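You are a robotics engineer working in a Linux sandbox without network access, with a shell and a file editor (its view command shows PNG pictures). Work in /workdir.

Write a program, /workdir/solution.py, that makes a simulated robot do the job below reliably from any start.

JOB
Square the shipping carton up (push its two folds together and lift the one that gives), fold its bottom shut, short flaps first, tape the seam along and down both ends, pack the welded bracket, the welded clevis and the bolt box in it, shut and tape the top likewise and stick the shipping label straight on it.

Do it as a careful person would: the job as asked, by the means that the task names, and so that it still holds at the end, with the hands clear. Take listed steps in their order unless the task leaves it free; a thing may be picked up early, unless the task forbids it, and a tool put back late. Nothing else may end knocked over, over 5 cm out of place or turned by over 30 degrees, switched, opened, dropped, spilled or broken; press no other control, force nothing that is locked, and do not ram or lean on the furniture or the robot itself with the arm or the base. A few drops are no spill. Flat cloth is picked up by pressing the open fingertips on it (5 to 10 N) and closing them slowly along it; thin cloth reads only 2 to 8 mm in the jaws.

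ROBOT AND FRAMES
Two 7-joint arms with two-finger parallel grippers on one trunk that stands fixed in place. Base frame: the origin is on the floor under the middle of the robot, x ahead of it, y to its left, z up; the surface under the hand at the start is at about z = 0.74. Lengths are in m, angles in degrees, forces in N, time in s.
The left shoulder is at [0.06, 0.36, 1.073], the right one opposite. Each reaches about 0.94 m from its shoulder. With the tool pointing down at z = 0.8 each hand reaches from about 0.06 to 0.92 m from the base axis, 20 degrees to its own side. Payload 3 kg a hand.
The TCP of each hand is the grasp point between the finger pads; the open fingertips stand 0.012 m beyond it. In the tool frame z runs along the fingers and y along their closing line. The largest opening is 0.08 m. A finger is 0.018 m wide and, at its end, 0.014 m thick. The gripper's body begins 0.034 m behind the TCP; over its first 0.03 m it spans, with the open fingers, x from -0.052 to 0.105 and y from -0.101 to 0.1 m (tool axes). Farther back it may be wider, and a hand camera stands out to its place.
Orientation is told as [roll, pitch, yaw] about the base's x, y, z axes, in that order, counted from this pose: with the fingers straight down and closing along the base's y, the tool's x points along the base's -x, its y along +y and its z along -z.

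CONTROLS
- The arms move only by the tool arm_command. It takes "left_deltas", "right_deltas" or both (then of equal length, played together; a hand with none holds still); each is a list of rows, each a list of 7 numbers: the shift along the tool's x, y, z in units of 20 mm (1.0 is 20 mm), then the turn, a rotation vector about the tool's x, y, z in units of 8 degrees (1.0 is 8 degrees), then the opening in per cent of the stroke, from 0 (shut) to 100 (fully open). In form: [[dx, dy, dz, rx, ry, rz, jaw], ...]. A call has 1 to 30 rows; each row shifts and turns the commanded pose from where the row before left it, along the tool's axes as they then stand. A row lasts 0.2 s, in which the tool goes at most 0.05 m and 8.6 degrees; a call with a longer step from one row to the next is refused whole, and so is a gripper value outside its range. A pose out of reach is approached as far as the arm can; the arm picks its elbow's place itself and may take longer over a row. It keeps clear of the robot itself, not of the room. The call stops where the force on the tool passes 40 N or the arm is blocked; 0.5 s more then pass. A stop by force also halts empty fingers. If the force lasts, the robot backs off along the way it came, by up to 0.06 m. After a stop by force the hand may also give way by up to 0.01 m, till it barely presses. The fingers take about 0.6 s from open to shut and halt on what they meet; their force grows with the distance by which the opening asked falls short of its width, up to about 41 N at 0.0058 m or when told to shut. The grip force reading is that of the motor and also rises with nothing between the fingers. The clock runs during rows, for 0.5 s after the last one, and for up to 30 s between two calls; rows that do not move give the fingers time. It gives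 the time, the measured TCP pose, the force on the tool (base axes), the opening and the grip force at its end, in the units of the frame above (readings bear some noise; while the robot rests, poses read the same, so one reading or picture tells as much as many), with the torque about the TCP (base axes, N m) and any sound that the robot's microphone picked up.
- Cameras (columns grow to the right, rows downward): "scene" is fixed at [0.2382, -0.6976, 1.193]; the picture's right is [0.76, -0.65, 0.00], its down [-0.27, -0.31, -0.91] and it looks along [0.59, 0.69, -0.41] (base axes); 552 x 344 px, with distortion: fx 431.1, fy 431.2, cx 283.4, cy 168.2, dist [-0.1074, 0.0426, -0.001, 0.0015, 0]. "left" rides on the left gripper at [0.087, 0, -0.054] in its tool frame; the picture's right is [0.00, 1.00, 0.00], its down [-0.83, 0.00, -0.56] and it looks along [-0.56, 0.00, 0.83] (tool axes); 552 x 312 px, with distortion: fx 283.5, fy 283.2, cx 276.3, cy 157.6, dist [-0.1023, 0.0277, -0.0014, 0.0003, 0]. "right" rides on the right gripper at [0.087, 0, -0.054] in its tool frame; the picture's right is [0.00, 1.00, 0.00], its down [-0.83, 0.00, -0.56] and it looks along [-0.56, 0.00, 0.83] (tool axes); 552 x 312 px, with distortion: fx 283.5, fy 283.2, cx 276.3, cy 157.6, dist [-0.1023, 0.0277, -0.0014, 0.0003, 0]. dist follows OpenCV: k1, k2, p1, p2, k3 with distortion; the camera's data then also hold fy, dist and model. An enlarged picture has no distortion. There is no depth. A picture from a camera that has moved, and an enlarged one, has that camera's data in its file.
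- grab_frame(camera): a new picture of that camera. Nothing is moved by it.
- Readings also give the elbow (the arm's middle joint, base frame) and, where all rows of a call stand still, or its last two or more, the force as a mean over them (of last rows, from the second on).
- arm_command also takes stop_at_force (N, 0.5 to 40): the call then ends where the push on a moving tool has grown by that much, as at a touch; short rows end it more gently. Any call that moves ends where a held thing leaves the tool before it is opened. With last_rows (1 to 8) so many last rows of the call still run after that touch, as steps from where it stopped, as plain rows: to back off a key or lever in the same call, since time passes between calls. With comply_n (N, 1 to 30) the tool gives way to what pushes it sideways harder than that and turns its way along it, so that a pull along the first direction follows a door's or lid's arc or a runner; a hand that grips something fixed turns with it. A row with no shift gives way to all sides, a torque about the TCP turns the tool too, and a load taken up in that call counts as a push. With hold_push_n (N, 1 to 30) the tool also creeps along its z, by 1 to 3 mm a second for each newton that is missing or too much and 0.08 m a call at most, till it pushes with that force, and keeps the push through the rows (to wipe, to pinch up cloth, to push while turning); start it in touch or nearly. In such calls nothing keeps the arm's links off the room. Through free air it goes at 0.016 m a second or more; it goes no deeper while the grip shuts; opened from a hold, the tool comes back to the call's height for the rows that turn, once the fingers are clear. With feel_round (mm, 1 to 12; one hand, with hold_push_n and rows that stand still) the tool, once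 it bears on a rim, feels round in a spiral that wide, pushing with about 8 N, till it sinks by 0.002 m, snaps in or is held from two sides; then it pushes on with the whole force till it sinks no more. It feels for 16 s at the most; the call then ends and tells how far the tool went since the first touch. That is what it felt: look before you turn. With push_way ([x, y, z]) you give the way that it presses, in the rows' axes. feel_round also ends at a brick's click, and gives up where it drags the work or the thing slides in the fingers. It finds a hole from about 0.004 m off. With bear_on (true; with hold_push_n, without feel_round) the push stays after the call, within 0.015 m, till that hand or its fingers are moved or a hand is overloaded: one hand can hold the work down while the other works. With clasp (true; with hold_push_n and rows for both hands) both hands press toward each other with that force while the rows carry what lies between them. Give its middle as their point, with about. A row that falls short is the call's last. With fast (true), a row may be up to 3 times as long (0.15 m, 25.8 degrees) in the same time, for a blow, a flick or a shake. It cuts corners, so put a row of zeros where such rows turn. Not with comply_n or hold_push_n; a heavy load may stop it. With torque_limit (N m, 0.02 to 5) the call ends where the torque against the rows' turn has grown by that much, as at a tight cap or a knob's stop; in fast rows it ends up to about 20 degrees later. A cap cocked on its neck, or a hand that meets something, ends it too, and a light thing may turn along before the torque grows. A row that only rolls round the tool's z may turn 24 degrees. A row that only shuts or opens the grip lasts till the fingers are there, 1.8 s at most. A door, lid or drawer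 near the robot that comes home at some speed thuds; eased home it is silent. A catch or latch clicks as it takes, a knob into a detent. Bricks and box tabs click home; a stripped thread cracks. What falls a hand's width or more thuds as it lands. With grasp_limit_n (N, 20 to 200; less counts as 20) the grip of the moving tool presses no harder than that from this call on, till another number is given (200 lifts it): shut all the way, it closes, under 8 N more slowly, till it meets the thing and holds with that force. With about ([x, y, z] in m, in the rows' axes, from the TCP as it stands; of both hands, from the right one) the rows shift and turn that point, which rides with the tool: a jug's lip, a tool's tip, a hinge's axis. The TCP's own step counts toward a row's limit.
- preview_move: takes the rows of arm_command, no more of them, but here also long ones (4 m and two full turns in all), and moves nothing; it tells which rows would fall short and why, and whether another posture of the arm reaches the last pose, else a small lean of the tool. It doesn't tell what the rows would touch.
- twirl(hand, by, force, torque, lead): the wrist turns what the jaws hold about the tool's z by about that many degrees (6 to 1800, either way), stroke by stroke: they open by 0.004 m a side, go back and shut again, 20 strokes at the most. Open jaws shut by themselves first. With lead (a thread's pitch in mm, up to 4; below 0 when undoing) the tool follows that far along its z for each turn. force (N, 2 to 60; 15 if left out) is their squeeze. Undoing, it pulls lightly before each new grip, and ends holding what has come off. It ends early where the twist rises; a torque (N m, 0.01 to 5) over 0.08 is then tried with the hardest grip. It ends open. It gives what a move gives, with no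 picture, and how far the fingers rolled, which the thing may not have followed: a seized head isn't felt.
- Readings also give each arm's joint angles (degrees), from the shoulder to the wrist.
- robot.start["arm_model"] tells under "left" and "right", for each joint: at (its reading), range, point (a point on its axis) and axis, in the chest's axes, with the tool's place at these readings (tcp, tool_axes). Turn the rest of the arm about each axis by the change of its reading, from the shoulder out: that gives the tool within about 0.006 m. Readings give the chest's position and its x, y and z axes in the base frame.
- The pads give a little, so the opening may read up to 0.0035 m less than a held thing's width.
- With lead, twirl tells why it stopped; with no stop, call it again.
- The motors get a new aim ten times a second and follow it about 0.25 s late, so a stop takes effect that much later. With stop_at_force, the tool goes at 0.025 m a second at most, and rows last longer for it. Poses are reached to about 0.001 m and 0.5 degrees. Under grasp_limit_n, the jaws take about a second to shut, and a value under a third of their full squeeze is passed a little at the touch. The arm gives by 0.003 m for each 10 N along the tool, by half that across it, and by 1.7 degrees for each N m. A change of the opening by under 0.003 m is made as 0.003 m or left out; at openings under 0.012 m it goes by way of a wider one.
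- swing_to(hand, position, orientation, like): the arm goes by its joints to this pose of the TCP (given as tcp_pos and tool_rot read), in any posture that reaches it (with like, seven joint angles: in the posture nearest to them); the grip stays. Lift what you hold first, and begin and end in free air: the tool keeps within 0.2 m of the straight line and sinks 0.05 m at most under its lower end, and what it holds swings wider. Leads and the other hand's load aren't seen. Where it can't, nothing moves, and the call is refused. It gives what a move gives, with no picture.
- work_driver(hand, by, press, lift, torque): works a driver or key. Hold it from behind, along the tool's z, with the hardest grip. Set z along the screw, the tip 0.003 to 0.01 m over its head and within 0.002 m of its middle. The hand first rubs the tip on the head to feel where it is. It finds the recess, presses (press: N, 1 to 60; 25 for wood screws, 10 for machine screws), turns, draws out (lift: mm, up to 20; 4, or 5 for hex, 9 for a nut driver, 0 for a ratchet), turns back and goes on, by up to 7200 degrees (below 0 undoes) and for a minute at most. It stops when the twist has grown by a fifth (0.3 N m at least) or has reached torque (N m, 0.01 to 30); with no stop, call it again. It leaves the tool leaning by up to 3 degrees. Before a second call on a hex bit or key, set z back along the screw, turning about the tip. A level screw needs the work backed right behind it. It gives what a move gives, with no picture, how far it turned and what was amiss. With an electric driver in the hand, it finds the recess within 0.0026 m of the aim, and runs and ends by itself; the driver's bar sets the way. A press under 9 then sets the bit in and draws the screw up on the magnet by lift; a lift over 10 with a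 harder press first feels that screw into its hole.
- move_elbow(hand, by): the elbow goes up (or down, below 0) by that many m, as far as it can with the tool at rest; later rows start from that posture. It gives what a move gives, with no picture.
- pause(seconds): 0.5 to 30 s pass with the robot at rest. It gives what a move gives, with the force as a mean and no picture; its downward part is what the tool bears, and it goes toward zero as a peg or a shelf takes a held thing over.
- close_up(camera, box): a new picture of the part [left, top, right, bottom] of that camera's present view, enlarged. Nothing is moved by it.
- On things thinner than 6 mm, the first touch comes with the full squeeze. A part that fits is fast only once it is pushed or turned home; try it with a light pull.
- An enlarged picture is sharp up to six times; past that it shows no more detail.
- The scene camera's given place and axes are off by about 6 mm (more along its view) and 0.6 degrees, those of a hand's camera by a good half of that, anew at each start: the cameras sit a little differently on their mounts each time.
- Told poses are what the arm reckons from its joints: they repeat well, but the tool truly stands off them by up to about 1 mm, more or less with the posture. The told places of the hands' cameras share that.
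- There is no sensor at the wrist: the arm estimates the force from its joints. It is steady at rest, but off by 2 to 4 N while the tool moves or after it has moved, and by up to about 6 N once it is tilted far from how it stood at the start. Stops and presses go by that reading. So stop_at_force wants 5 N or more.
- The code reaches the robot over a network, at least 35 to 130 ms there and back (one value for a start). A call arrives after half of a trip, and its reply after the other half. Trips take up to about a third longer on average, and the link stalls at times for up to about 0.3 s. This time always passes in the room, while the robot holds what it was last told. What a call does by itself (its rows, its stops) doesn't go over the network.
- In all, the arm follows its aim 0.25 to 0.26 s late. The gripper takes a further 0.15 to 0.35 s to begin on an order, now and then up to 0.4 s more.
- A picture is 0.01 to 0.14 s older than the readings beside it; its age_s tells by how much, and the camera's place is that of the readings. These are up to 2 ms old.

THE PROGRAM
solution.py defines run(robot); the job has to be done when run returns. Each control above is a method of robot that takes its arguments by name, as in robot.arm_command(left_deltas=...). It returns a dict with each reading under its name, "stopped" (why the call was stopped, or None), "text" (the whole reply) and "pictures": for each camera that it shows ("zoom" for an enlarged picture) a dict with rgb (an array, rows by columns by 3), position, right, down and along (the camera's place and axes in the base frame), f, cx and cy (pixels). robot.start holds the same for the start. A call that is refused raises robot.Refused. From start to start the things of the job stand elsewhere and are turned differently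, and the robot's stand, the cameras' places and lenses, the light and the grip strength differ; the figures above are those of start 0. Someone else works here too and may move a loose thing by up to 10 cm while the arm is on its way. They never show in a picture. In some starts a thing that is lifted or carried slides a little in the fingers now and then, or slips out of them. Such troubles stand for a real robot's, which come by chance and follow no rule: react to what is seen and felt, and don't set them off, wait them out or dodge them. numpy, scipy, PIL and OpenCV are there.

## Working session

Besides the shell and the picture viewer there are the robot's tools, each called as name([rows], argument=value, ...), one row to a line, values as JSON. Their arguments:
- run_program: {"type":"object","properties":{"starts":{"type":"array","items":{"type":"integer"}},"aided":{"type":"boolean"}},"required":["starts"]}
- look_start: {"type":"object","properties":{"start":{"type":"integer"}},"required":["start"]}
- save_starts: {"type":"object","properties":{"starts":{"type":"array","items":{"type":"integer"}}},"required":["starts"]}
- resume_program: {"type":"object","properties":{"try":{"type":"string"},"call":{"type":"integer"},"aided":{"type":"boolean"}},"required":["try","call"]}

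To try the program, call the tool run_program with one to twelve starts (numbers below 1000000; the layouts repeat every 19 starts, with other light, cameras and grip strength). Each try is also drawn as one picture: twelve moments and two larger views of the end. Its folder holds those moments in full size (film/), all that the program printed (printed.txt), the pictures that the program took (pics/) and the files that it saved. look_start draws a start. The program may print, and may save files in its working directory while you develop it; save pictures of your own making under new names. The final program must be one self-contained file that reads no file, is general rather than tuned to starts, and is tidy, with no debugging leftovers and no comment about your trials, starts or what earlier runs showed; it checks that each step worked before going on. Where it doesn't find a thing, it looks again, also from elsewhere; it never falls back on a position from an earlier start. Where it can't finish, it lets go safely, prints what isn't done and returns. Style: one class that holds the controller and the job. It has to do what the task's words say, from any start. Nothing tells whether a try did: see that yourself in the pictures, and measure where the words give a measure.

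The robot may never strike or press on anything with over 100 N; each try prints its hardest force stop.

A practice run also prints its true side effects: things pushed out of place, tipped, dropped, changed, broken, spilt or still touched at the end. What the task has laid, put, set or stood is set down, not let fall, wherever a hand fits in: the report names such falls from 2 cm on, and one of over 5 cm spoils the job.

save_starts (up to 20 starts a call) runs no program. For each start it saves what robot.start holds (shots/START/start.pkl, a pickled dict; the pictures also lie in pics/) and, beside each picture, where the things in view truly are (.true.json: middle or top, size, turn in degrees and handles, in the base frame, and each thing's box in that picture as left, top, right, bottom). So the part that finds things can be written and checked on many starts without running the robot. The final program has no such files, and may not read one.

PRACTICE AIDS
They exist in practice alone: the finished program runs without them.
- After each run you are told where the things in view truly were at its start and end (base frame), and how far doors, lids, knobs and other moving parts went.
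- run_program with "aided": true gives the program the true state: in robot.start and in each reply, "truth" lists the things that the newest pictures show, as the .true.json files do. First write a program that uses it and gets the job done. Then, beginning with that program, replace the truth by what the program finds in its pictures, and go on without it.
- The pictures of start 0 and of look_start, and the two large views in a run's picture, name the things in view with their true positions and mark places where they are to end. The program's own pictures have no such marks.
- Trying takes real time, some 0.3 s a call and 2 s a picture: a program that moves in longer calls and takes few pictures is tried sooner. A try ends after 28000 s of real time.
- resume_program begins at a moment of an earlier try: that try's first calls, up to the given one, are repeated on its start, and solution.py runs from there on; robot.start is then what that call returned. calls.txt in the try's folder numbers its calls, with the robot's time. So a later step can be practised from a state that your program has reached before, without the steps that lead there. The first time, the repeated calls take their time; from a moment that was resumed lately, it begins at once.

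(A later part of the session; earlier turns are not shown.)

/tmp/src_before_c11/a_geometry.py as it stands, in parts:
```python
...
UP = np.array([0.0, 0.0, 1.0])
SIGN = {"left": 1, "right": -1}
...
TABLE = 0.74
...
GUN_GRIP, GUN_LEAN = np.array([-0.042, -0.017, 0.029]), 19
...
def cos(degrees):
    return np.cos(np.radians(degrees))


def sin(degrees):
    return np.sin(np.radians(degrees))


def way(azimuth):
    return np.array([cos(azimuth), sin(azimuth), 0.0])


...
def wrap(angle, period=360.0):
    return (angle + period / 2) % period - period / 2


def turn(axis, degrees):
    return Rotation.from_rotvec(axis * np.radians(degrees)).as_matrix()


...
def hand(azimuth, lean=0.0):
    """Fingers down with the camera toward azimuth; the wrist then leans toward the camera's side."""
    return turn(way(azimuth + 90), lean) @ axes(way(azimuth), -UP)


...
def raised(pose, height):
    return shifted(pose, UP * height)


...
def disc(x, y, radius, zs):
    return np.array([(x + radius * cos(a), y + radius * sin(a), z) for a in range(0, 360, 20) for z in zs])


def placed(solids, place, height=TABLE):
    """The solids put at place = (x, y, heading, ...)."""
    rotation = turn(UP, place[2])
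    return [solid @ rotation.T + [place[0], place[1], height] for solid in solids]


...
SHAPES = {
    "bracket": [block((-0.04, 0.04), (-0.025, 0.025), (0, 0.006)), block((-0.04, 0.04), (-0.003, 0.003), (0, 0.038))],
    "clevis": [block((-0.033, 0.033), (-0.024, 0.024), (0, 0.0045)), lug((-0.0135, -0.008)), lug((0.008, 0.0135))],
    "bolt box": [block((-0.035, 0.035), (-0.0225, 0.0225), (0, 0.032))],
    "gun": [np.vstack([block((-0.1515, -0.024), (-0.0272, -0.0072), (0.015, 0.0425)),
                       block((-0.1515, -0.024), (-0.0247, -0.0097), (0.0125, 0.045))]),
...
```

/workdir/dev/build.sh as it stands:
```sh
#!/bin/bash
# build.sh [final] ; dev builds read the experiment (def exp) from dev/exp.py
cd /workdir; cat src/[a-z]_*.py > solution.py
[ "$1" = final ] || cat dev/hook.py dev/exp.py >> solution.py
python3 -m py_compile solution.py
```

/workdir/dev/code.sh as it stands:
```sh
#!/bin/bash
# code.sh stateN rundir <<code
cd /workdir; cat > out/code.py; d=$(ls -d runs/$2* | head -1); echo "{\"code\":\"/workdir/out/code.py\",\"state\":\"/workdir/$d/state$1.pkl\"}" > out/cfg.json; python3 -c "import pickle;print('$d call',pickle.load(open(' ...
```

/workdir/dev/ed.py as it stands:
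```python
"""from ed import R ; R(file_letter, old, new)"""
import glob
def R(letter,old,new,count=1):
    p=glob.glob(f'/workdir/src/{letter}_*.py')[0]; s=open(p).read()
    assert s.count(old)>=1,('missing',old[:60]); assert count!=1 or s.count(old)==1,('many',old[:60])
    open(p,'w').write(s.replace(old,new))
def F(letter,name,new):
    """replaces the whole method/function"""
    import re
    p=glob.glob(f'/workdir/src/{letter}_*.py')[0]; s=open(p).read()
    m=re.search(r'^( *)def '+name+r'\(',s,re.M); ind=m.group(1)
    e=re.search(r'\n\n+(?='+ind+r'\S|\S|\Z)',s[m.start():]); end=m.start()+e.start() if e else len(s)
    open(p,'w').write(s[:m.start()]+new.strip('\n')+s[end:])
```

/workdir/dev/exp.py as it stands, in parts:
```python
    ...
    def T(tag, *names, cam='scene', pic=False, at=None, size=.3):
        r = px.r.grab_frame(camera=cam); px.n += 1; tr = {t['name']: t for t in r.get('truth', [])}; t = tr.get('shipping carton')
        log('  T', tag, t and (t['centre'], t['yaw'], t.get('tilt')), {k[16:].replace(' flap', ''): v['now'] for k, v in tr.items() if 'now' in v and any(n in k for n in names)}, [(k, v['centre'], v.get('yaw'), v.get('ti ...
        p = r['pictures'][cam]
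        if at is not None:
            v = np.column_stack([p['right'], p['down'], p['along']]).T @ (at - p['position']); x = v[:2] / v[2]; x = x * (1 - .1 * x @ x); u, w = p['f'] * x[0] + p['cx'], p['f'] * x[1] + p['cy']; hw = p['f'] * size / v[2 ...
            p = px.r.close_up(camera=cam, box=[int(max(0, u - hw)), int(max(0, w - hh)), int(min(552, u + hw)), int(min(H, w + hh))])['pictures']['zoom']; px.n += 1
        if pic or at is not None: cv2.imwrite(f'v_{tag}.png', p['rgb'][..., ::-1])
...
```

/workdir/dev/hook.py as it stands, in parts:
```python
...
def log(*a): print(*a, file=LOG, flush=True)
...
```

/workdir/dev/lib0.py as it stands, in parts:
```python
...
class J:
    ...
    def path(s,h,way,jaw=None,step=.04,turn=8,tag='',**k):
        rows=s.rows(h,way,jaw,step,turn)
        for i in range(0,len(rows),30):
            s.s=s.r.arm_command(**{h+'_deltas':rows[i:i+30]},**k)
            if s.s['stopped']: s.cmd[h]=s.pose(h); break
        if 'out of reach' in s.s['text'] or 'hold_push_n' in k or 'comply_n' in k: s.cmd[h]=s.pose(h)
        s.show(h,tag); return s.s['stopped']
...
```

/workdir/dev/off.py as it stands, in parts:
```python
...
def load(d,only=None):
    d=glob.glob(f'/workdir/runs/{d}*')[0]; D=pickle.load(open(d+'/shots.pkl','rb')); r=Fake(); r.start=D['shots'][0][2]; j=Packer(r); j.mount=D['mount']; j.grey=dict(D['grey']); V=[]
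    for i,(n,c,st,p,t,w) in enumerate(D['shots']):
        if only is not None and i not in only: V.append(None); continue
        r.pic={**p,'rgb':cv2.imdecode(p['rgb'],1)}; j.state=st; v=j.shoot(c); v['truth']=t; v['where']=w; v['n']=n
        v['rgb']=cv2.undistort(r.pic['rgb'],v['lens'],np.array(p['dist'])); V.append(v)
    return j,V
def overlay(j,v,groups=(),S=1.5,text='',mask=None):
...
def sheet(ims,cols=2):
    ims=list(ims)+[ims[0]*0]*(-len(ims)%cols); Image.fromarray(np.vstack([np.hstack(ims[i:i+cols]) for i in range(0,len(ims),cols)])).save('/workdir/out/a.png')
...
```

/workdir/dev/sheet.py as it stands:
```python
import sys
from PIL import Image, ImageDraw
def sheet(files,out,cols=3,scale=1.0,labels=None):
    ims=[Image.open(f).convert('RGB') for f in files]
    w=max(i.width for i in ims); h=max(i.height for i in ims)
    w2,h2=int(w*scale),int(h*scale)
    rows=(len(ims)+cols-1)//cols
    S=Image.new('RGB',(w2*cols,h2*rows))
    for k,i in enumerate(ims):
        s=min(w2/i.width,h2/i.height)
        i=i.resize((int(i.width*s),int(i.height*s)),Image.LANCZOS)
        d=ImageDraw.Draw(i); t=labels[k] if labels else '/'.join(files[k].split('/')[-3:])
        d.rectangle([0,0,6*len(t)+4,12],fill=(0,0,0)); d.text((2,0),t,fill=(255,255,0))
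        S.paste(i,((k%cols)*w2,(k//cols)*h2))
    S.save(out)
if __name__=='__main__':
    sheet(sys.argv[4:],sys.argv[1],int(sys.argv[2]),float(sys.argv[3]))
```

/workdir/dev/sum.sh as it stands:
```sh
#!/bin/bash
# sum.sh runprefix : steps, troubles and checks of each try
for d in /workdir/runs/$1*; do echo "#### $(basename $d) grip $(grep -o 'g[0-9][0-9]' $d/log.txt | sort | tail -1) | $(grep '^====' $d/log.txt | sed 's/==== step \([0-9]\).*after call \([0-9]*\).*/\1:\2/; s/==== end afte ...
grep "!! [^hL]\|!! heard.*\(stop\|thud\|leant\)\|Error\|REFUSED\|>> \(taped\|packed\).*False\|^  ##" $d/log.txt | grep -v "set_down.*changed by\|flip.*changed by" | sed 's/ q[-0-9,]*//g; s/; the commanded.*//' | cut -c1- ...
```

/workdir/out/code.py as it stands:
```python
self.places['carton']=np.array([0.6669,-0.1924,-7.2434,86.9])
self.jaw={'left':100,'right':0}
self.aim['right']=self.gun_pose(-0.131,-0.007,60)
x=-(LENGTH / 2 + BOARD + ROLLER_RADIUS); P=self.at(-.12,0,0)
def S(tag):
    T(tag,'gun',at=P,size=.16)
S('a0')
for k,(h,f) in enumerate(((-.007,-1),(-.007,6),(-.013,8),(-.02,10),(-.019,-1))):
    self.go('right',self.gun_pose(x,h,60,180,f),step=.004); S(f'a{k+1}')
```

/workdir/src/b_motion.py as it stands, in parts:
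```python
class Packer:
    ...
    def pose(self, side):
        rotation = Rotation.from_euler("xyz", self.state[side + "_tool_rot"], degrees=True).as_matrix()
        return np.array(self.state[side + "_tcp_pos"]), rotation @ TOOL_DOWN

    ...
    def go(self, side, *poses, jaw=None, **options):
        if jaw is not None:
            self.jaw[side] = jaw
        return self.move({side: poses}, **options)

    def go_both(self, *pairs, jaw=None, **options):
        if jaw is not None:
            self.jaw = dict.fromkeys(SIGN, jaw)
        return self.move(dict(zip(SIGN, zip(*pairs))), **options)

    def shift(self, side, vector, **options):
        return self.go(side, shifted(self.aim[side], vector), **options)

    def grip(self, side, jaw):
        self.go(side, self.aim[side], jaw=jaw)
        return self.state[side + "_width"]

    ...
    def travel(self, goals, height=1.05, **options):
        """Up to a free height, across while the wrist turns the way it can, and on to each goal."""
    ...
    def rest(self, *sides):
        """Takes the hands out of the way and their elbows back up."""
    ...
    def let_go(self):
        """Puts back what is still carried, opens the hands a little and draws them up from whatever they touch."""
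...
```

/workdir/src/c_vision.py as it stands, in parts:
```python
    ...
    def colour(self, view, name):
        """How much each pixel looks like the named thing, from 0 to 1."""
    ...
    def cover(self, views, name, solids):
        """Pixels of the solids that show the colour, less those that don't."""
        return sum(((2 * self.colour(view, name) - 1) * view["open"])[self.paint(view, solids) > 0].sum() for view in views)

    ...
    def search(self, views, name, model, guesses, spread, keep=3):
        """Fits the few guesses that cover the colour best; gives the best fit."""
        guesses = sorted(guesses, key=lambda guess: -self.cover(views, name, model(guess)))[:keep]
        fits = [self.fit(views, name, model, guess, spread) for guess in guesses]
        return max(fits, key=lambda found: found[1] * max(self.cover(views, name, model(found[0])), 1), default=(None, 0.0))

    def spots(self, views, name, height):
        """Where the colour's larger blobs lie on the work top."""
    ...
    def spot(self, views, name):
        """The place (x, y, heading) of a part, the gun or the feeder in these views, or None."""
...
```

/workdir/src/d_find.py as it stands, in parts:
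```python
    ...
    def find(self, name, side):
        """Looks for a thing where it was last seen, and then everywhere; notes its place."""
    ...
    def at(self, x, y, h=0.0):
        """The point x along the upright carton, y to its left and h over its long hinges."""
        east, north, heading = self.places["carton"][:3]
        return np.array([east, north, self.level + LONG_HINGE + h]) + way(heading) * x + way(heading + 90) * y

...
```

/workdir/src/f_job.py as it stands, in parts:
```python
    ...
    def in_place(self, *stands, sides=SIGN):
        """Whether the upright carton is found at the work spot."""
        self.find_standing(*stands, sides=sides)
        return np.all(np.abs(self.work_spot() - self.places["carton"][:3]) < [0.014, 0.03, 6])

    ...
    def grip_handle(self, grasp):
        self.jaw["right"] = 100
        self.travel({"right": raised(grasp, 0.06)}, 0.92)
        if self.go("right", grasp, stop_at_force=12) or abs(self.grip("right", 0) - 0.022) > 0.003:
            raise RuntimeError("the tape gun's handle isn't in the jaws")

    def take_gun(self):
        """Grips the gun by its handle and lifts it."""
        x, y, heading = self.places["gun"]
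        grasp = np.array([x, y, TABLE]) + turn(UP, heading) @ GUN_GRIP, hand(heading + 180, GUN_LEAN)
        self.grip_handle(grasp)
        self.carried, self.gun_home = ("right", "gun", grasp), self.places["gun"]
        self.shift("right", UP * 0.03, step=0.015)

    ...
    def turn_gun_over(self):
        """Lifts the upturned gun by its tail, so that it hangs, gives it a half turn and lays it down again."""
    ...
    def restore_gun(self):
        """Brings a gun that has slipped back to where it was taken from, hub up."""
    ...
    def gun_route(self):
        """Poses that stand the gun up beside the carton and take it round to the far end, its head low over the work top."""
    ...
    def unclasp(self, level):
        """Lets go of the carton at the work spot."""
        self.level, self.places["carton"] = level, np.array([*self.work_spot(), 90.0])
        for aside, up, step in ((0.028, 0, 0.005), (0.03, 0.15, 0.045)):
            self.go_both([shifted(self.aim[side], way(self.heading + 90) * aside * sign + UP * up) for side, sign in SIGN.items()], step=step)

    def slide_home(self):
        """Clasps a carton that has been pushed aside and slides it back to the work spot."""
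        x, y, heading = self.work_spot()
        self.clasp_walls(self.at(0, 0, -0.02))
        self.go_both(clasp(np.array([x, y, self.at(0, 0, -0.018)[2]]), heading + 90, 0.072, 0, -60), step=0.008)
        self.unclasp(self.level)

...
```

```bash
cd /workdir; dev/sum.sh 082 | grep "####"; dev/code.sh 3 082_start191 <<'EOF'
self.jaw={'left':45,'right':60}
self.shift('left',UP*.08); self.rest('left')
self.find('gun','right'); self.gun_home=self.places['gun'].copy(); log('home',self.gun_home)
T('a','gun')
self.turn_gun_over()
T('b','gun',pic=True)
try: self.restore_gun()
except RuntimeError as e: log('FAILED',e)
T('c','gun',pic=True)
self.find('gun','right'); self.take_gun()
self.go('right',*self.gun_route()[:9])
T('d','gun',pic=True)
self.grip('right',100); self.let_go()
T('e','gun',pic=True)
try: self.restore_gun()
except RuntimeError as e: log('FAILED',e)
T('f','gun',pic=True)
if not self.in_place((87,35),(90,90)): log('not in place')
self.slide_home()
self.in_place((87,35),(90,90))
T('g','gun',pic=True)
EOF
```

```text
#### 082_start191 grip g33 | 0:0 1:6 2:70 3:108 
#### 082_start192 grip g32 | 0:0 1:6 2:102 3:140 4:197 5:216 6:326 7:365 8:420 end 450 
#### 082_start193 grip g25 | 0:0 1:6 2:88 3:126 4:185 5:204 6:320 7:360 8:496 end 525 
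#### 082_start194 grip g26 | 0:0 1:6 2:69 3:108 4:166 5:185 6:314 7:353 8:499 end 531 
#### 082_start197 grip g34 | 0:0 1:6 
#### 082_start202 grip g35 | 0:0 1:6 
#### 082_start203 grip g37 | 0:0 1:6 2:75 
#### 082_start207 grip g33 | 0:0 1:6 2:76 3:115 4:181 5:200 6:285 7:325 8:383 end 414 
runs/082_start191 call 108
```

resume_program(try="082_start191", call=108, aided=true)

```text
start 191: the program ran to its end; ended at 223 s after 11 calls; force stops 0; side effects: dp gun is still touched; picture: runs/085_start191/film.png
truly, at the start (base frame, m): shipping carton middle [0.743, -0.088, 0.742], turned -95.0 degrees; welded bracket middle [0.848, 0.288, 0.759], turned -32.0 degrees; shipping carton inside top [0.699, -0.083, 0.818], turned -95.0 degrees; welded clevis middle [0.751, 0.363, 0.759], turned -174.0 degrees; bolt box middle [0.693, 0.172, 0.756], turned 154.0 degrees; shipping label middle [0.893, 0.136, 0.815], turned -80.0 degrees; shipping carton back bottom flap middle [0.64, -0.228, 0.751], turned to 0.0 degrees (shut 90.0, open 0.0); shipping carton back wall middle [0.729, -0.237, 0.751], turned to 178.0 degrees (shut 90.0, open 0.0); shipping carton right wall middle [0.726, -0.272, 0.744], turned to 2.0 degrees (shut 90.0, open 0.0); shipping carton front bottom flap middle [0.655, -0.079, 0.742], turned to 0.0 degrees (shut 90.0, open 0.0); shipping carton left bottom flap middle [0.662, -0.045, 0.748], turned to 0.0 degrees (shut 90.0, open 0.0); shipping carton back top flap middle [0.817, -0.245, 0.751], turned to 0.0 degrees (shut 90.0, open 0.0); shipping carton left wall middle [0.747, -0.053, 0.748], turned to 2.0 degrees (shut 90.0, open 0.0); shipping carton front top flap middle [0.832, -0.096, 0.742], turned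 to 0.0 degrees (shut 90.0, open 0.0); shipping carton left top flap middle [0.831, -0.061, 0.748], turned to 0.0 degrees (shut 90.0, open 0.0)
truly, at the end (base frame, m): shipping carton middle [0.652, -0.269, 0.866], turned -9.0 degrees; welded bracket middle [0.848, 0.288, 0.759], turned -32.0 degrees; welded clevis middle [0.751, 0.363, 0.759], turned -174.0 degrees; bolt box middle [0.624, 0.276, 0.756], turned -160.0 degrees; shipping label middle [0.893, 0.136, 0.815], turned -80.0 degrees; red tape gun middle [0.86, -0.547, 0.932], turned -66.0 degrees; shipping carton front bottom flap middle [0.657, -0.239, 0.94], turned to 52.8 degrees (shut 90.0, open 0.0); shipping carton right bottom flap middle [0.74, -0.204, 0.914], turned to 88.7 degrees (shut 90.0, open 0.0); shipping carton right wall middle [0.777, -0.211, 0.866], turned to 87.7 degrees (shut 90.0, open 0.0); shipping carton front top flap middle [0.652, -0.268, 0.778], turned to 1.6 degrees (shut 90.0, open 0.0); shipping carton back bottom flap middle [0.677, -0.148, 0.941], turned to 51.9 degrees (shut 90.0, open 0.0); shipping carton right top flap middle [0.777, -0.212, 0.782], turned to -0.0 degrees (shut 90.0, open 0.0); shipping carton left bottom flap middle [0.594, -0.184, 0.914], turned to 88.7 degrees (shut 90.0, open 0.0)
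truly, parts that move: shipping carton back bottom flap turns from 90 (shut) to 0 (open) degrees: 0 at the start, -1.2 to 90.3 on the way, 51.9 at the end; shipping carton back wall turns from 90 (shut) to 0 (open) degrees: 178 at the start, 45 to 178 on the way, 92.3 at the end; shipping carton right wall turns from 90 (shut) to 0 (open) degrees: 2 at the start, 2 to 135 on the way, 87.7 at the end; shipping carton front bottom flap turns from 90 (shut) to 0 (open) degrees: 0 at the start, -1.1 to 90.3 on the way, 52.8 at the end; shipping carton left bottom flap turns from 90 (shut) to 0 (open) degrees: 0 at the start, 0 to 115.7 on the way, 88.7 at the end; shipping carton back top flap turns from 90 (shut) to 0 (open) degrees: 0 at the start, 0 to 7.2 on the way, 0.6 at the end; shipping carton left wall turns from 90 (shut) to 0 (open) degrees: 2 at the start, 2 to 135 on the way, 87.7 at the end; shipping carton front top flap turns from 90 (shut) to 0 (open) degrees: 0 at the start, 0 to 4.7 on the way, 1.6 at the end
RuntimeError: a pose is out of reach
```

```bash
cd /workdir; W=260 cut -c1-260 runs/085_start191/log.txt | grep -v "^  File\|^    " | tail -16
```

```text
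#109 197  L 598,-182,1004 F2,2,-1 w36.1 q54,31,-10,93,2,31,7
#110 202 rest/travel L 498,500,1070 F1,0,-2 w36.1 q26,-20,-41,135,-15,61,-6
#111 204 rest L 500,500,1070 F0,-1,1 w36.1 q-16,-15,-1,135,-0,59,-17
#112 208 look/travel R 788,-519,941 F2,0,0 w47.9 q-1,48,-13,67,-4,71,-72
#113 pic0 right
  >> spot gun [  0.8166  -0.5017 -17.1702] match 0.78 truth ([0.817, -0.503, 0.769], -17.0, 0)
home [  0.8166  -0.5017 -17.1702]
  T a ([0.652, -0.269, 0.866], -9.0, 90) {} [('red tape gun', [0.817, -0.503, 0.769], -17.0, 0)] L [0.4, -1.1, -1.2] R [1.5, 0.0, 0.0]
#115 212 grip_handle/travel R 682,-480,829 F-0,-1,3 w80.1 q-4,34,-13,123,-39,-8,-136
#116 215 turn_gun_over/grip_handle R 681,-479,769 F-0,-3,2 w80.1 q2,44,-19,120,-37,-15,-133
#117 217 grip_handle/grip R 681,-479,769 F-0,-2,2 w22.1g32 q2,44,-19,120,-37,-15,-133
#118 220 turn_gun_over R 818,-523,1018 F2,-1,-4 w21.8g32 q-26,32,17,92,-22,28,-160
#119 224 turn_gun_over/travel R 835,-529,1068 F1,-0,-4 w21.8g32 q-14,56,5,34,-6,86,-98 !! right hand out of reach, approached as far as the arm can: row 13 (row 13: the arm is stretched; short by 0.003 m and 7.0 degrees)
Traceback (most recent call last):
RuntimeError: a pose is out of reach
```

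```bash
cd /workdir/dev; python3 - <<'EOF'
from ed import *
F('f','turn_gun_over','''
    def turn_gun_over(self):
        """Lifts the upturned gun by its tail, so that it hangs, gives it a half turn and lays it down again."""
        tail, heading = placed([GUN_GRIP - [0.096, 0, 0]], self.places["gun"])[0], self.places["gun"][2]
        head = np.minimum(tail + way(heading) * 0.288, [0.84, 1, 1])
        arc = [(head + 0.288 * (UP * sin(slope) - way(heading) * cos(slope)), hand(heading + 180, 35)) for slope in range(70, -1, -5)]
        self.grip_handle((tail, hand(heading + 360, -30)))
        self.go("right", (arc[2][0], hand(heading + 360, -30)), step=0.03)
        self.travel({"right": raised(arc[0], 0.02)}, 1.07)
        self.go("right", *arc, step=0.015)
        self.grip("right", 60)
        self.shift("right", UP * 0.1)
''')
EOF
cd ..; dev/build.sh
```

```text
(no output)
```

resume_program(try="082_start191", call=108, aided=true)

```text
start 191: the program ran to its end; ended at 413 s after 107 calls; force stops 0; side effects: none; picture: runs/086_start191/film.png
truly, at the start (base frame, m): shipping carton middle [0.743, -0.088, 0.742], turned -95.0 degrees; welded bracket middle [0.848, 0.288, 0.759], turned -32.0 degrees; shipping carton inside top [0.699, -0.083, 0.818], turned -95.0 degrees; welded clevis middle [0.751, 0.363, 0.759], turned -174.0 degrees; bolt box middle [0.693, 0.172, 0.756], turned 154.0 degrees; shipping label middle [0.893, 0.136, 0.815], turned -80.0 degrees; shipping carton back bottom flap middle [0.64, -0.228, 0.751], turned to 0.0 degrees (shut 90.0, open 0.0); shipping carton back wall middle [0.729, -0.237, 0.751], turned to 178.0 degrees (shut 90.0, open 0.0); shipping carton right wall middle [0.726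, -0.272, 0.744], turned to 2.0 degrees (shut 90.0, open 0.0); shipping carton front bottom flap middle [0.655, -0.079, 0.742], turned to 0.0 degrees (shut 90.0, open 0.0); shipping carton left bottom flap middle [0.662, -0.045, 0.748], turned to 0.0 degrees (shut 90.0, open 0.0); shipping carton back top flap middle [0.817, -0.245, 0.751], turned to 0.0 degrees (shut 90.0, open 0.0); shipping carton left wall middle [0.747, -0.053, 0.748], turned to 2.0 degrees (shut 90.0, open 0.0); shipping carton front top flap middle [0.832, -0.096, 0.742], turned to 0.0 degrees (shut 90.0, open 0.0); shipping carton left top flap middle [0.831, -0.061, 0.748], turned to 0.0 degrees (shut 90.0, open 0.0)
truly, at the end (base frame, m): shipping carton middle [0.657, -0.265, 0.866], turned -8.0 degrees; welded bracket middle [0.848, 0.288, 0.759], turned -32.0 degrees; shipping carton inside top [0.667, -0.189, 0.911], turned -8.0 degrees; welded clevis middle [0.751, 0.363, 0.759], turned -174.0 degrees; bolt box middle [0.624, 0.276, 0.756], turned -160.0 degrees; shipping label middle [0.893, 0.136, 0.815], turned -80.0 degrees; shipping carton back bottom flap middle [0.679, -0.143, 0.941], turned to 51.6 degrees (shut 90.0, open 0.0); shipping carton front bottom flap middle [0.661, -0.235, 0.94], turned to 52.5 degrees (shut 90.0, open 0.0); shipping carton back wall middle [0.683, -0.113, 0.866], turned to 92.2 degrees (shut 90.0, open 0.0); shipping carton left bottom flap middle [0.597, -0.18, 0.914], turned to 88.6 degrees (shut 90.0, open 0.0); shipping carton right bottom flap middle [0.743, -0.198, 0.914], turned to 88.6 degrees (shut 90.0, open 0.0); shipping carton left wall middle [0.559, -0.173, 0.866], turned to 87.8 degrees (shut 90.0, open 0.0); shipping carton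 right wall middle [0.781, -0.204, 0.866], turned to 87.8 degrees (shut 90.0, open 0.0); red tape gun middle [0.759, -0.327, 0.827], turned 168.0 degrees; shipping carton back top flap middle [0.683, -0.114, 0.778], turned to 0.7 degrees (shut 90.0, open 0.0); shipping carton front top flap middle [0.657, -0.264, 0.778], turned to 1.1 degrees (shut 90.0, open 0.0)
truly, parts that move: shipping carton back bottom flap turns from 90 (shut) to 0 (open) degrees: 0 at the start, 0 to 90.3 on the way, 51.6 at the end; shipping carton back wall turns from 90 (shut) to 0 (open) degrees: 178 at the start, 92.2 to 178 on the way, 92.2 at the end; shipping carton right wall turns from 90 (shut) to 0 (open) degrees: 2 at the start, 2 to 87.8 on the way, 87.8 at the end; shipping carton front bottom flap turns from 90 (shut) to 0 (open) degrees: 0 at the start, 0 to 90.3 on the way, 52.5 at the end; shipping carton left bottom flap turns from 90 (shut) to 0 (open) degrees: 0 at the start, 0 to 90 on the way, 88.6 at the end; shipping carton back top flap turns from 90 (shut) to 0 (open) degrees: 0 at the start, 0 to 0.7 on the way, 0.7 at the end; shipping carton left wall turns from 90 (shut) to 0 (open) degrees: 2 at the start, 2 to 87.8 on the way, 87.8 at the end; shipping carton front top flap turns from 90 (shut) to 0 (open) degrees: 0 at the start, 0 to 4.1 on the way, 1.1 at the end
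RuntimeError: a pose is out of reach
```

```bash
cd /workdir; cat > dev/lg2.sh <<'EOF'
#!/bin/bash
# lg2.sh rundir : terse log
d=$(ls -d /workdir/runs/$1* | head -1); sed -n "/${2:-.}/,\$p" $d/log.txt | grep -v "^#[0-9]* pic\|^  File\|^    [a-z~]\|^  *[~^]\|^     truth\|^Traceback\|^$\|\(look\|rest\)/travel [^!]*$\| rest [LR]" | sed "s/ q[-0-9,]*//g; s/'red tape gun', //; s/; the commanded.*//; s/ L \[.*//; s/  */ /g" | cut -c1-${W:-170}
EOF
chmod +x dev/lg2.sh; dev/lg2.sh 086; python3 dev/sheet.py out/a.png 3 0.9 runs/086*/v_*.png
```

```text
#109 197 L 598,-182,1004 F2,2,-1 w36.1
 >> spot gun [ 0.8168 -0.5013 -17.071 ] match 0.80 truth ([0.817, -0.503, 0.769], -17.0, 0)
home [ 0.8168 -0.5013 -17.071 ]
 T a ([0.652, -0.269, 0.866], -9.0, 90) {} [([0.817, -0.503, 0.769], -17.0, 0)]
#115 212 grip_handle/travel R 680,-479,830 F1,-2,2 w80.1
#116 215 turn_gun_over/grip_handle R 680,-479,769 F-1,-2,2 w80.1
#117 217 grip_handle/grip R 679,-479,769 F-1,-2,2 w21.8g32
#118 219 turn_gun_over R 702,-522,1018 F-0,-1,-2 w21.8g32
#119 225 turn_gun_over/travel R 745,-534,1060 F1,-1,-2 w21.8g32
#120 234 turn_gun_over R 564,-479,769 F3,-2,5 w22.1g32
#121 235 turn_gun_over/grip R 564,-479,768 F1,-0,2 w47.9
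#122 236 turn_gun_over R 564,-478,868 F0,-3,2 w47.9
 T b ([0.652, -0.269, 0.866], -9.0, 90) {} [([0.693, -0.536, 0.767], -17.0, 175)]
 >> spot gun [ 0.5107 -0.4776 162.4623] match 0.62 truth ([0.693, -0.536, 0.767], -17.0, 175)
 >> spot gun [ 0.6997 -0.5013 -15.1311] match 0.83 truth ([0.693, -0.536, 0.767], -17.0, 175)
 >> spot gun [ 0.6856 -0.4973 -16.2403] match 0.70 truth ([0.693, -0.536, 0.767], -17.0, 175)
#130 253 drag_gun/travel R 714,-533,882 F0,-2,2 w39.8
#131 257 step/drag_gun R 716,-534,814 F2,-3,3 w40.0 !! stopped in row 2 (right hand): the force on the tool changed by as much as was asked
#132 257 drag_gun/press R 715,-534,814 F4,-3,7 w40.3
#133 258 drag_gun/press R 715,-534,814 F3,-3,6 w40.3
#134 259 drag_gun/press R 716,-535,813 F4,-4,6 w40.3
#135 263 step/drag_gun R 844,-538,813 F-3,-2,9 w39.8
#136 264 step/drag_gun R 844,-537,868 F-1,-3,0 w39.8
 >> spot gun [ 0.8086 -0.497 -16.5424] match 0.73 truth ([0.815, -0.535, 0.767], -17.0, 176)
#139 272 grip_handle/travel R 671,-473,829 F1,-3,2 w79.8
#140 275 turn_gun_over/grip_handle R 670,-472,770 F1,-1,2 w79.8
#141 277 grip_handle/grip R 669,-472,769 F-0,-2,2 w21.8g32
#142 279 step/turn_gun_over R 702,-515,1018 F1,-0,-0 w21.6g32
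#143 285 turn_gun_over/travel R 746,-528,1058 F1,-2,-3 w21.6g32
#144 292 step/turn_gun_over R 562,-473,770 F1,-3,7 w21.8g32
#145 295 turn_gun_over/grip R 562,-473,771 F0,-2,4 w47.9
#146 296 step/turn_gun_over R 563,-473,869 F0,-2,1 w47.9
 >> spot gun [ 0.7206 -0.5055 -18.6951] match 0.93 truth ([0.721, -0.507, 0.769], -18.0, 0)
 >> spot gun [ 0.7202 -0.5055 -18.4752] match 0.86 truth ([0.721, -0.507, 0.769], -18.0, 0)
#151 307 drag_gun/travel R 758,-506,881 F1,-1,2 w39.8
#152 311 step/drag_gun R 757,-506,809 F-0,-1,4 w39.8 !! stopped in row 2 (right hand): the force on the tool changed by as much as was asked
#153 312 drag_gun/press R 758,-506,809 F0,-2,6 w39.8
#154 313 drag_gun/press R 758,-506,809 F-1,-0,8 w39.5
#155 316 step/drag_gun R 856,-501,808 F-4,0,8 w39.5
#156 317 step/drag_gun R 857,-501,865 F0,-2,0 w39.8
 >> spot gun [ 0.8179 -0.5026 -17.2283] match 0.83 truth ([0.818, -0.504, 0.769], -17.0, 0)
 >> spot gun [ 0.8177 -0.5027 -17.3067] match 0.78 truth ([0.818, -0.504, 0.769], -17.0, 0)
 T c ([0.652, -0.269, 0.866], -9.0, 90) {} [([0.818, -0.504, 0.769], -17.0, 0)]
 >> spot gun [ 0.8179 -0.5024 -17.2405] match 0.82 truth ([0.818, -0.504, 0.769], -17.0, 0)
#164 330 grip_handle/travel R 772,-506,829 F0,-1,2 w79.8
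#165 333 take_gun/grip_handle R 772,-505,769 F1,-1,4 w79.8
#166 334 grip_handle/grip R 772,-505,769 F0,-1,3 w21.8g32
#167 335 take_gun R 772,-505,799 F1,-3,-3 w21.8g33
#168 340 R 815,-343,964 F0,-2,-2 w21.8g32
 T d ([0.652, -0.269, 0.866], -9.0, 90) {} [([0.835, -0.346, 0.922], -15.0, 89)]
#170 341 grip R 814,-342,965 F3,-3,2 w79.5
 !! LET GO NoneType: None
#171 342 let_go/let_go
#172 345 let_go/let_go R 815,-492,985 F2,-0,1 w79.5
#173 346 let_go/let_go R 665,-453,981 F0,-3,1 w79.5
#174 350 let_go/travel R 773,-507,820 F2,-2,1 w79.5
#175 351 let_go/set_down R 773,-507,781 F2,-2,2 w79.5
#176 352 let_go/set_down R 773,-508,768 F-0,-1,2 w79.5
#177 353 set_down/grip R 773,-507,768 F-0,-1,2 w79.5
#178 354 let_go/set_down R 773,-507,869 F1,-2,0 w79.5
#179 355 let_go/grip L 500,500,1070 F-1,-1,0 w56.0
#180 356 let_go/grip R 773,-507,868 F1,-2,0 w79.5
#181 357 let_go/let_go L 500,500,1090 F0,-1,-2 w56.0
#182 358 let_go/let_go L 500,500,1090 F0,-1,-1 w56.0
#183 359 let_go/let_go R 767,-505,887 F2,-1,1 w79.5
#184 360 let_go/let_go R 767,-504,1030 F1,-3,2 w79.5
#187 368 let_go/rest R 500,-500,1070 F2,-1,1 w79.5
 T e ([0.652, -0.269, 0.866], -9.0, 90) {} [([0.759, -0.327, 0.827], 168.0, 90)]
 >> spot gun None match 0.18 truth ([0.759, -0.327, 0.827], 168.0, 90)
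 >> spot gun None match 0.24 truth ([0.759, -0.327, 0.827], 168.0, 90)
 >> spot gun None match 0.08 truth None
 >> spot gun [ 0.9971 -0.4687 -28.7906] match 0.32 truth None
 >> spot gun [ 0.8587 -0.19 -140.5901] match 0.58 truth ([0.759, -0.327, 0.827], 168.0, 90)
 >> spot gun [ 0.7688 -0.3084 -170.9645] match 0.41 truth ([0.759, -0.327, 0.827], 168.0, 90)
FAILED the gun can't be made out
 T f ([0.652, -0.269, 0.866], -9.0, 90) {} [([0.759, -0.327, 0.827], 168.0, 90)]
 >> find_standing ((87, 35), (90, 90)) [ 0.6666 -0.1929 -9.4026 87.4769] [87.7893 52.6631 84.8273 54.1567] match 0.85
#209 401 clasp_walls/travel L 703,24,1037 F1,0,1 w47.9 R 631,-410,1037 F1,-1,2 w47.6
#210 404 slide_home/clasp_walls L 685,-85,894 F1,1,-1 w47.9 R 649,-302,894 F0,-2,1 w47.6
#211 406 slide_home/clasp_walls L 684,-102,895 F2,11,-2 w47.9 R 652,-285,894 F-1,-10,1 w47.6
#212 407 slide_home L 685,-98,896 F3,10,-3 w47.9 R 658,-282,896 F-1,-10,0 w47.6
#213 409 slide_home/unclasp L 686,-76,896 F1,1,-3 w47.9 R 654,-303,896 F1,-1,2 w47.6
#214 411 slide_home/unclasp L 691,-45,1046 F3,1,-1 w47.9 R 650,-333,1046 F-0,-0,2 w47.6
#215 413 look/travel L 671,-32,1075 F0,-1,0 w47.9 R 669,-347,1078 F2,-0,2 w47.6 !! left hand out of reach, approached as far as the arm can: row 10 (row 10: the arm is st
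RuntimeError: a pose is out of reach
```

View /workdir/out/a.png

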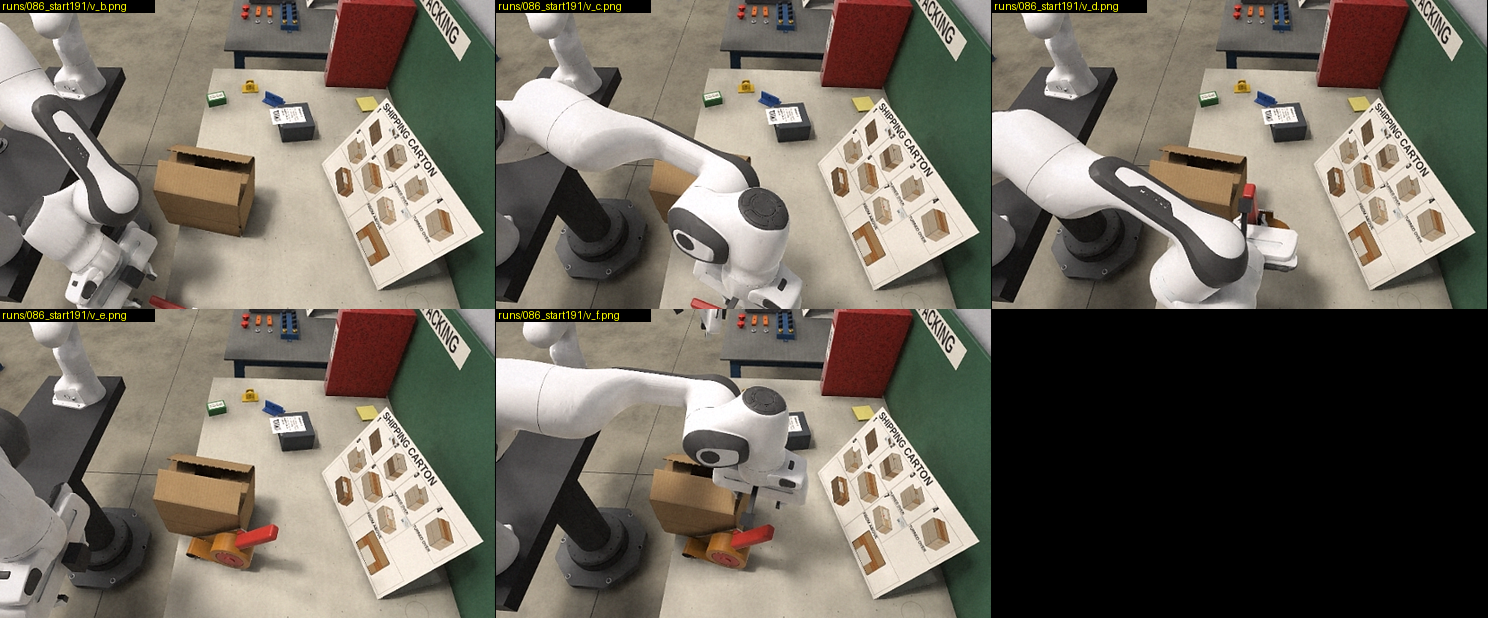

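```bash
cd /workdir/dev; python3 - <<'EOF'
from ed import *
F('c','spot_fallen_gun','''
    def spot_fallen_gun(self, views):
        """The place of a gun that lies upturned or stands on edge, told as if it lay hub up with its roll there."""
        def model(values):
            x, y, heading, pitch, roll = values
            rotation = turn(UP, heading) @ turn(way(-90), pitch) @ turn(way(0), roll)
            solids = [(solid - GUN_ROLL) @ rotation.T for solid in (SHAPES["gun"][0], disc(*GUN_ROLL[:2], 0.051, (0.004, 0.054)))]
            return placed(solids, (x, y, 0), TABLE + 0.027 + 0.027 * abs(sin(roll)))

        for view in views:
            view["gun or tape"] = np.maximum(self.colour(view, "gun"), self.colour(view, "tape"))
        guesses = [(*point[:2], heading, *lie) for point in self.spots(views, "tape", TABLE + 0.05) for heading in range(-180, 180, 15)
                   for lie in ((0, 180), (7, 90), (21, -90), (-15, -90), (-50, -90))]
        values, match = self.search(views, "gun or tape", model, guesses, (0.03, 0.03, 20, 10, 0.01), 6)
        if match < 0.35 or self.cover(views, "gun", model(values)[:1]) < 0:
            return None
        self.tipped.add("gun")
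        return np.array([*(values[:2] - (turn(UP, values[2]) @ GUN_ROLL)[:2]), values[2]])
''')
R('c','''if 0.45 < point[0] < (1.2 if name == "gun" else 1.0) and''','''if 0.45 < point[0] < 1.0 and''')
R('c','''        if name == "gun" and self.gun_home is not None and match > 0:
            if self.cover(views, name, placed(SHAPES[name][1:], place)) < 0 or match < 0.6:
                return self.spot_fallen_gun(views)
''','''        if name == "gun" and self.gun_home is not None and (match < 0.6 or self.cover(views, name, placed(SHAPES[name][1:], place)) < 0):
            return self.spot_fallen_gun(views)
''')
R('a','''GUN_GRIP, GUN_LEAN = np.array([-0.042, -0.017, 0.029]), 19
''','''GUN_ROLL = np.array([0.0365, 0.0095, 0.029])
GUN_GRIP, GUN_LEAN = np.array([-0.042, -0.017, 0.029]), 19
''')
R('a','''# The tape gun: where it is gripped (its own frame), the lean at which the handle's tail bears on the hand, so
# that the head can't sag, and the roller and the blade from the grip (toward the tail, toward the roll).''','''# The tape gun: the middle of its roll and where it is gripped (its own frame), the lean at which the handle's tail bears
# on the hand, so that the head can't sag, and the roller and the blade from the grip (toward the tail, toward the roll).''')
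R('f','''        roll = np.array([0.036, -0.03 if "gun" in self.tipped else 0.009, 0.058])
''','''        roll = GUN_ROLL + [0.015 * ("gun" in self.tipped), 0, 0.029]
''')
R('f','''((235, 0, miss), (270, 0, miss / 2), (225, 25, 0), (260, 25, 0), (375, -55, 0), (350, -55, 0))''','''((200, 0, miss), (270, 0, miss / 2), (200, 25, 0), (240, 25, 0), (270, 25, 0), (375, -55, 0), (350, -55, 0))''')
R('f','''placed([GUN_GRIP - [0.096, 0, 0]], self.places["gun"])[0]''','''placed([np.array([-0.138, 0.036, 0.029])], self.places["gun"])[0]''')
R('f','''        self.unclasp(self.level)
''','''        self.unclasp(self.level)
        self.go_both(self.astride())
''')
R('f','''        self.travel({side: (self.at(0, 0.22 * sign, 0.12), hand(180 + 55 * sign)) for side, sign in SIGN.items()})
''','''        self.travel(dict(zip(SIGN, self.astride())))
''')
R('f','''    def clasp_walls(self, centre):''','''    def astride(self):
        return [(self.at(0, 0.22 * sign, 0.12), hand(180 + 55 * sign)) for sign in SIGN.values()]

    def clasp_walls(self, centre):''')
EOF
cd ..; cat dev/off.py | head -40; python3 - <<'EOF'
import sys,pickle,time
sys.path.insert(0,'/workdir/dev')
import os; os.system('/workdir/dev/build.sh final')
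EOF
```

```text
"""offline replay of a run's pictures: j,V,S=load(dir)"""
import sys,pickle,time,glob; sys.path.insert(0,'/workdir/dev')
from PIL import Image
exec(''.join(open(f).read() for f in sorted(glob.glob('/workdir/src/[a-z]_*.py'))))
np.set_printoptions(precision=4,suppress=True,linewidth=200)
NAMES = {'bracket': 'welded bracket', 'clevis': 'welded clevis', 'bolt box': 'bolt box', 'feeder': 'label feeder', 'gun': 'red tape gun', 'label': 'shipping label'}
class Fake:
    def grab_frame(s,camera): return {'pictures':{camera:s.pic}}
def load(d,only=None):
    d=glob.glob(f'/workdir/runs/{d}*')[0]; D=pickle.load(open(d+'/shots.pkl','rb')); r=Fake(); r.start=D['shots'][0][2]; j=Packer(r); j.mount=D['mount']; j.grey=dict(D['grey']); V=[]
    for i,(n,c,st,p,t,w) in enumerate(D['shots']):
        if only is not None and i not in only: V.append(None); continue
        r.pic={**p,'rgb':cv2.imdecode(p['rgb'],1)}; j.state=st; v=j.shoot(c); v['truth']=t; v['where']=w; v['n']=n
        v['rgb']=cv2.undistort(r.pic['rgb'],v['lens'],np.array(p['dist'])); V.append(v)
    return j,V
def overlay(j,v,groups=(),S=1.5,text='',mask=None):
    im=v['rgb'] if mask is None else np.dstack([(j.colour(v,mask)*255).astype(np.uint8)]*3)
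    im=cv2.resize(im,None,fx=S,fy=S,interpolation=cv2.INTER_CUBIC)
    for sol in groups:
        px=j.project(v,np.vstack(sol)); w,n=j.silhouette(px,[len(s) for s in sol])
        for q in (w@px+.5)*S-.5:
            if abs(q).max()<5000: cv2.circle(im,(int(q[0]*8),int(q[1]*8)),6,(255,0,255),-1,cv2.LINE_AA,3)
    h=cv2.resize((~v['open']).astype(np.uint8),None,fx=S,fy=S)>0; im[h]=im[h]*.6
    cv2.putText(im,str(text),(4,14),0,.5,(255,255,0)); return im
def sheet(ims,cols=2):
    ims=list(ims)+[ims[0]*0]*(-len(ims)%cols); Image.fromarray(np.vstack([np.hstack(ims[i:i+cols]) for i in range(0,len(ims),cols)])).save('/workdir/out/a.png')
def alltruth(V):
    T={}
    for v in V:
        if v: T.update(v['truth'])
    return T
def state(d,i):
    d=glob.glob(f'/workdir/runs/{d}*')[0]; j=Packer.__new__(Packer); j.__dict__.update(pickle.load(open(f'{d}/state{i}.pkl','rb'))['vars']); return j
```

```bash
cd /workdir; cat > /tmp/t1.py <<'EOF'
exec(open('/workdir/dev/off.py').read())
ims=[]
for d in ('086',):
    j,V=load(d); j.gun_home=np.zeros(3)
    orig=j.search; last={}
    def search(views,name,model,*a,**k):
        r=orig(views,name,model,*a,**k); last.update(sol=None if r[0] is None else model(r[0]),m=r[1],v=r[0],name=name); return r
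    j.search=search
    for i,v in enumerate(V):
        t=v['truth'].get('red tape gun')
        if t and t['tilt']==0 and i>0: continue
        if 'find_standing' in ' '.join(v['where']) or 'view_standing' in ' '.join(v['where']): continue
        t0=time.time(); p=j.spot([v],'gun')
        print(i,v['side'],p,last['name'],'%.2f'%last['m'],last['v'],t and (t['centre'],t['yaw'],t['tilt']),'%.1f'%(time.time()-t0))
        if v['side']=='right': ims.append(overlay(j,v,[last['sol']] if last['sol'] else [],S=.8,text=i))
sheet(ims[:12],3)
EOF
python3 /tmp/t1.py
```

```text
0 right [  0.8168  -0.5013 -17.071 ] gun 0.80 [  0.8168  -0.5013 -17.071 ] ([0.817, -0.503, 0.769], -17.0, 0) 0.1
1 right None gun or tape 0.00 [ 0.7689 -0.5743 45.      7.     90.    ] ([0.693, -0.536, 0.767], -17.0, 175) 0.4
2 right None gun or tape 0.17 [   0.7043   -0.5814 -182.0976  -14.4488  -90.    ] ([0.693, -0.536, 0.767], -17.0, 175) 0.4
3 right [  0.6902  -0.5542 -17.1734] gun or tape 0.55 [  0.7278  -0.5559 -17.1734   1.6058 180.0001] ([0.693, -0.536, 0.767], -17.0, 175) 0.4
4 right [  0.8125  -0.553  -18.9419] gun or tape 0.54 [  0.8501  -0.5559 -18.9419   5.549  180.0001] ([0.815, -0.535, 0.767], -17.0, 176) 0.4
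10 right None gun or tape 0.31 [  0.6547  -0.3038 -45.9082 -13.9139 -90.    ] ([0.759, -0.327, 0.827], 168.0, 90) 0.5
11 left None gun or tape 0.00 None ([0.759, -0.327, 0.827], 168.0, 90) 0.0
12 right [  0.8068  -0.3192 168.4359] gun or tape 0.62 [  0.7691  -0.3212 168.4359 -47.619  -90.    ] ([0.759, -0.327, 0.827], 168.0, 90) 0.6
13 left None gun or tape 0.21 [   0.8079   -0.3855 -135.3711   -3.4497  180.    ] None 0.5
14 right None gun or tape 0.18 [  0.6709  -0.3074 145.9889 -32.0611 -90.    ] None 0.4
15 left None gun or tape 0.00 None ([0.759, -0.327, 0.827], 168.0, 90) 0.0
16 right None gun or tape 0.24 [  0.7427  -0.3076 144.3969 -14.6209 -90.    ] None 0.5
17 right None gun or tape 0.24 [ 0.7747 -0.3152 76.0227  6.8976 90.    ] ([0.759, -0.327, 0.827], 168.0, 90) 0.4
18 right None gun or tape 0.09 [  0.6885  -0.3053 175.5321 -16.1212 -90.    ] ([0.759, -0.327, 0.827], 168.0, 90) 0.6
```

View /workdir/out/a.png

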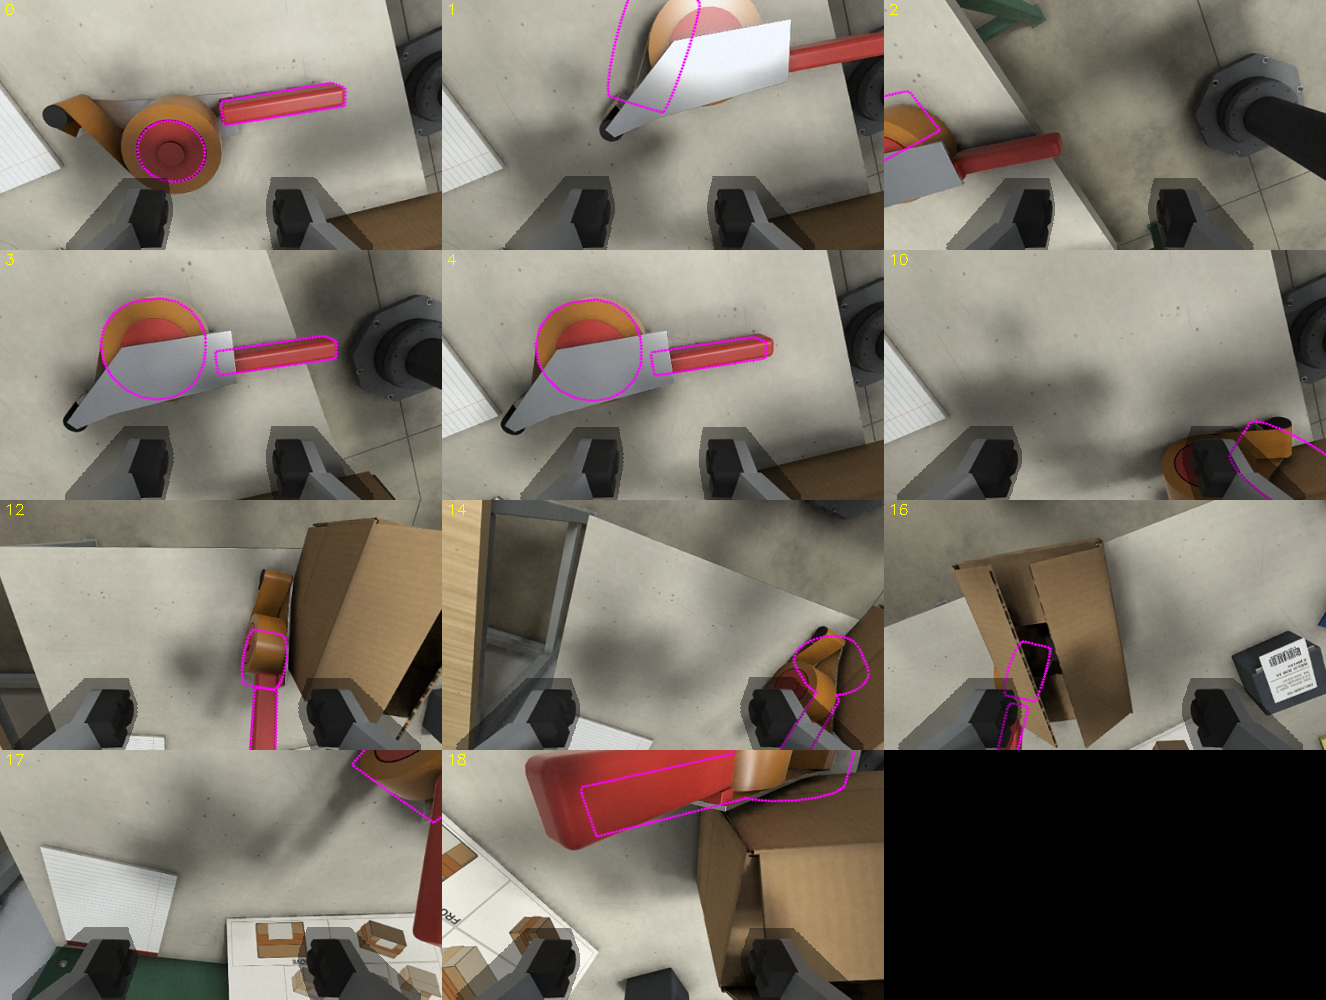

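```bash
cd /workdir/dev; python3 - <<'EOF'
from ed import *
R('d','260 + wrap(heading, 180), 20, 0.26)','260 + wrap(heading, 180), 20, 0.26 if self.gun_home is None else 0.38)')
EOF
cd ..; dev/code.sh 3 082_start191 <<'EOF'
self.jaw={'left':45,'right':60}
self.shift('left',UP*.08); self.rest('left')
for k,n in enumerate((9,10,5)):
    self.find('gun','right'); self.take_gun()
    self.go('right',*self.gun_route()[:n])
    self.grip('right',100); self.places['gun']=np.array([*self.pose('right')[0][:2],self.places['gun'][2]]); self.carried=None; self.let_go()
    T(f'a{k}','gun',pic=True)
    try: self.restore_gun()
    except RuntimeError as e: log('FAILED',e); T(f'b{k}','gun',pic=True); break
    T(f'b{k}','gun',pic=True)
if not self.in_place((87,35),(90,90)): log('not in place')
self.slide_home()
self.in_place((87,35),(90,90))
EOF
```

```text
runs/082_start191 call 108
```

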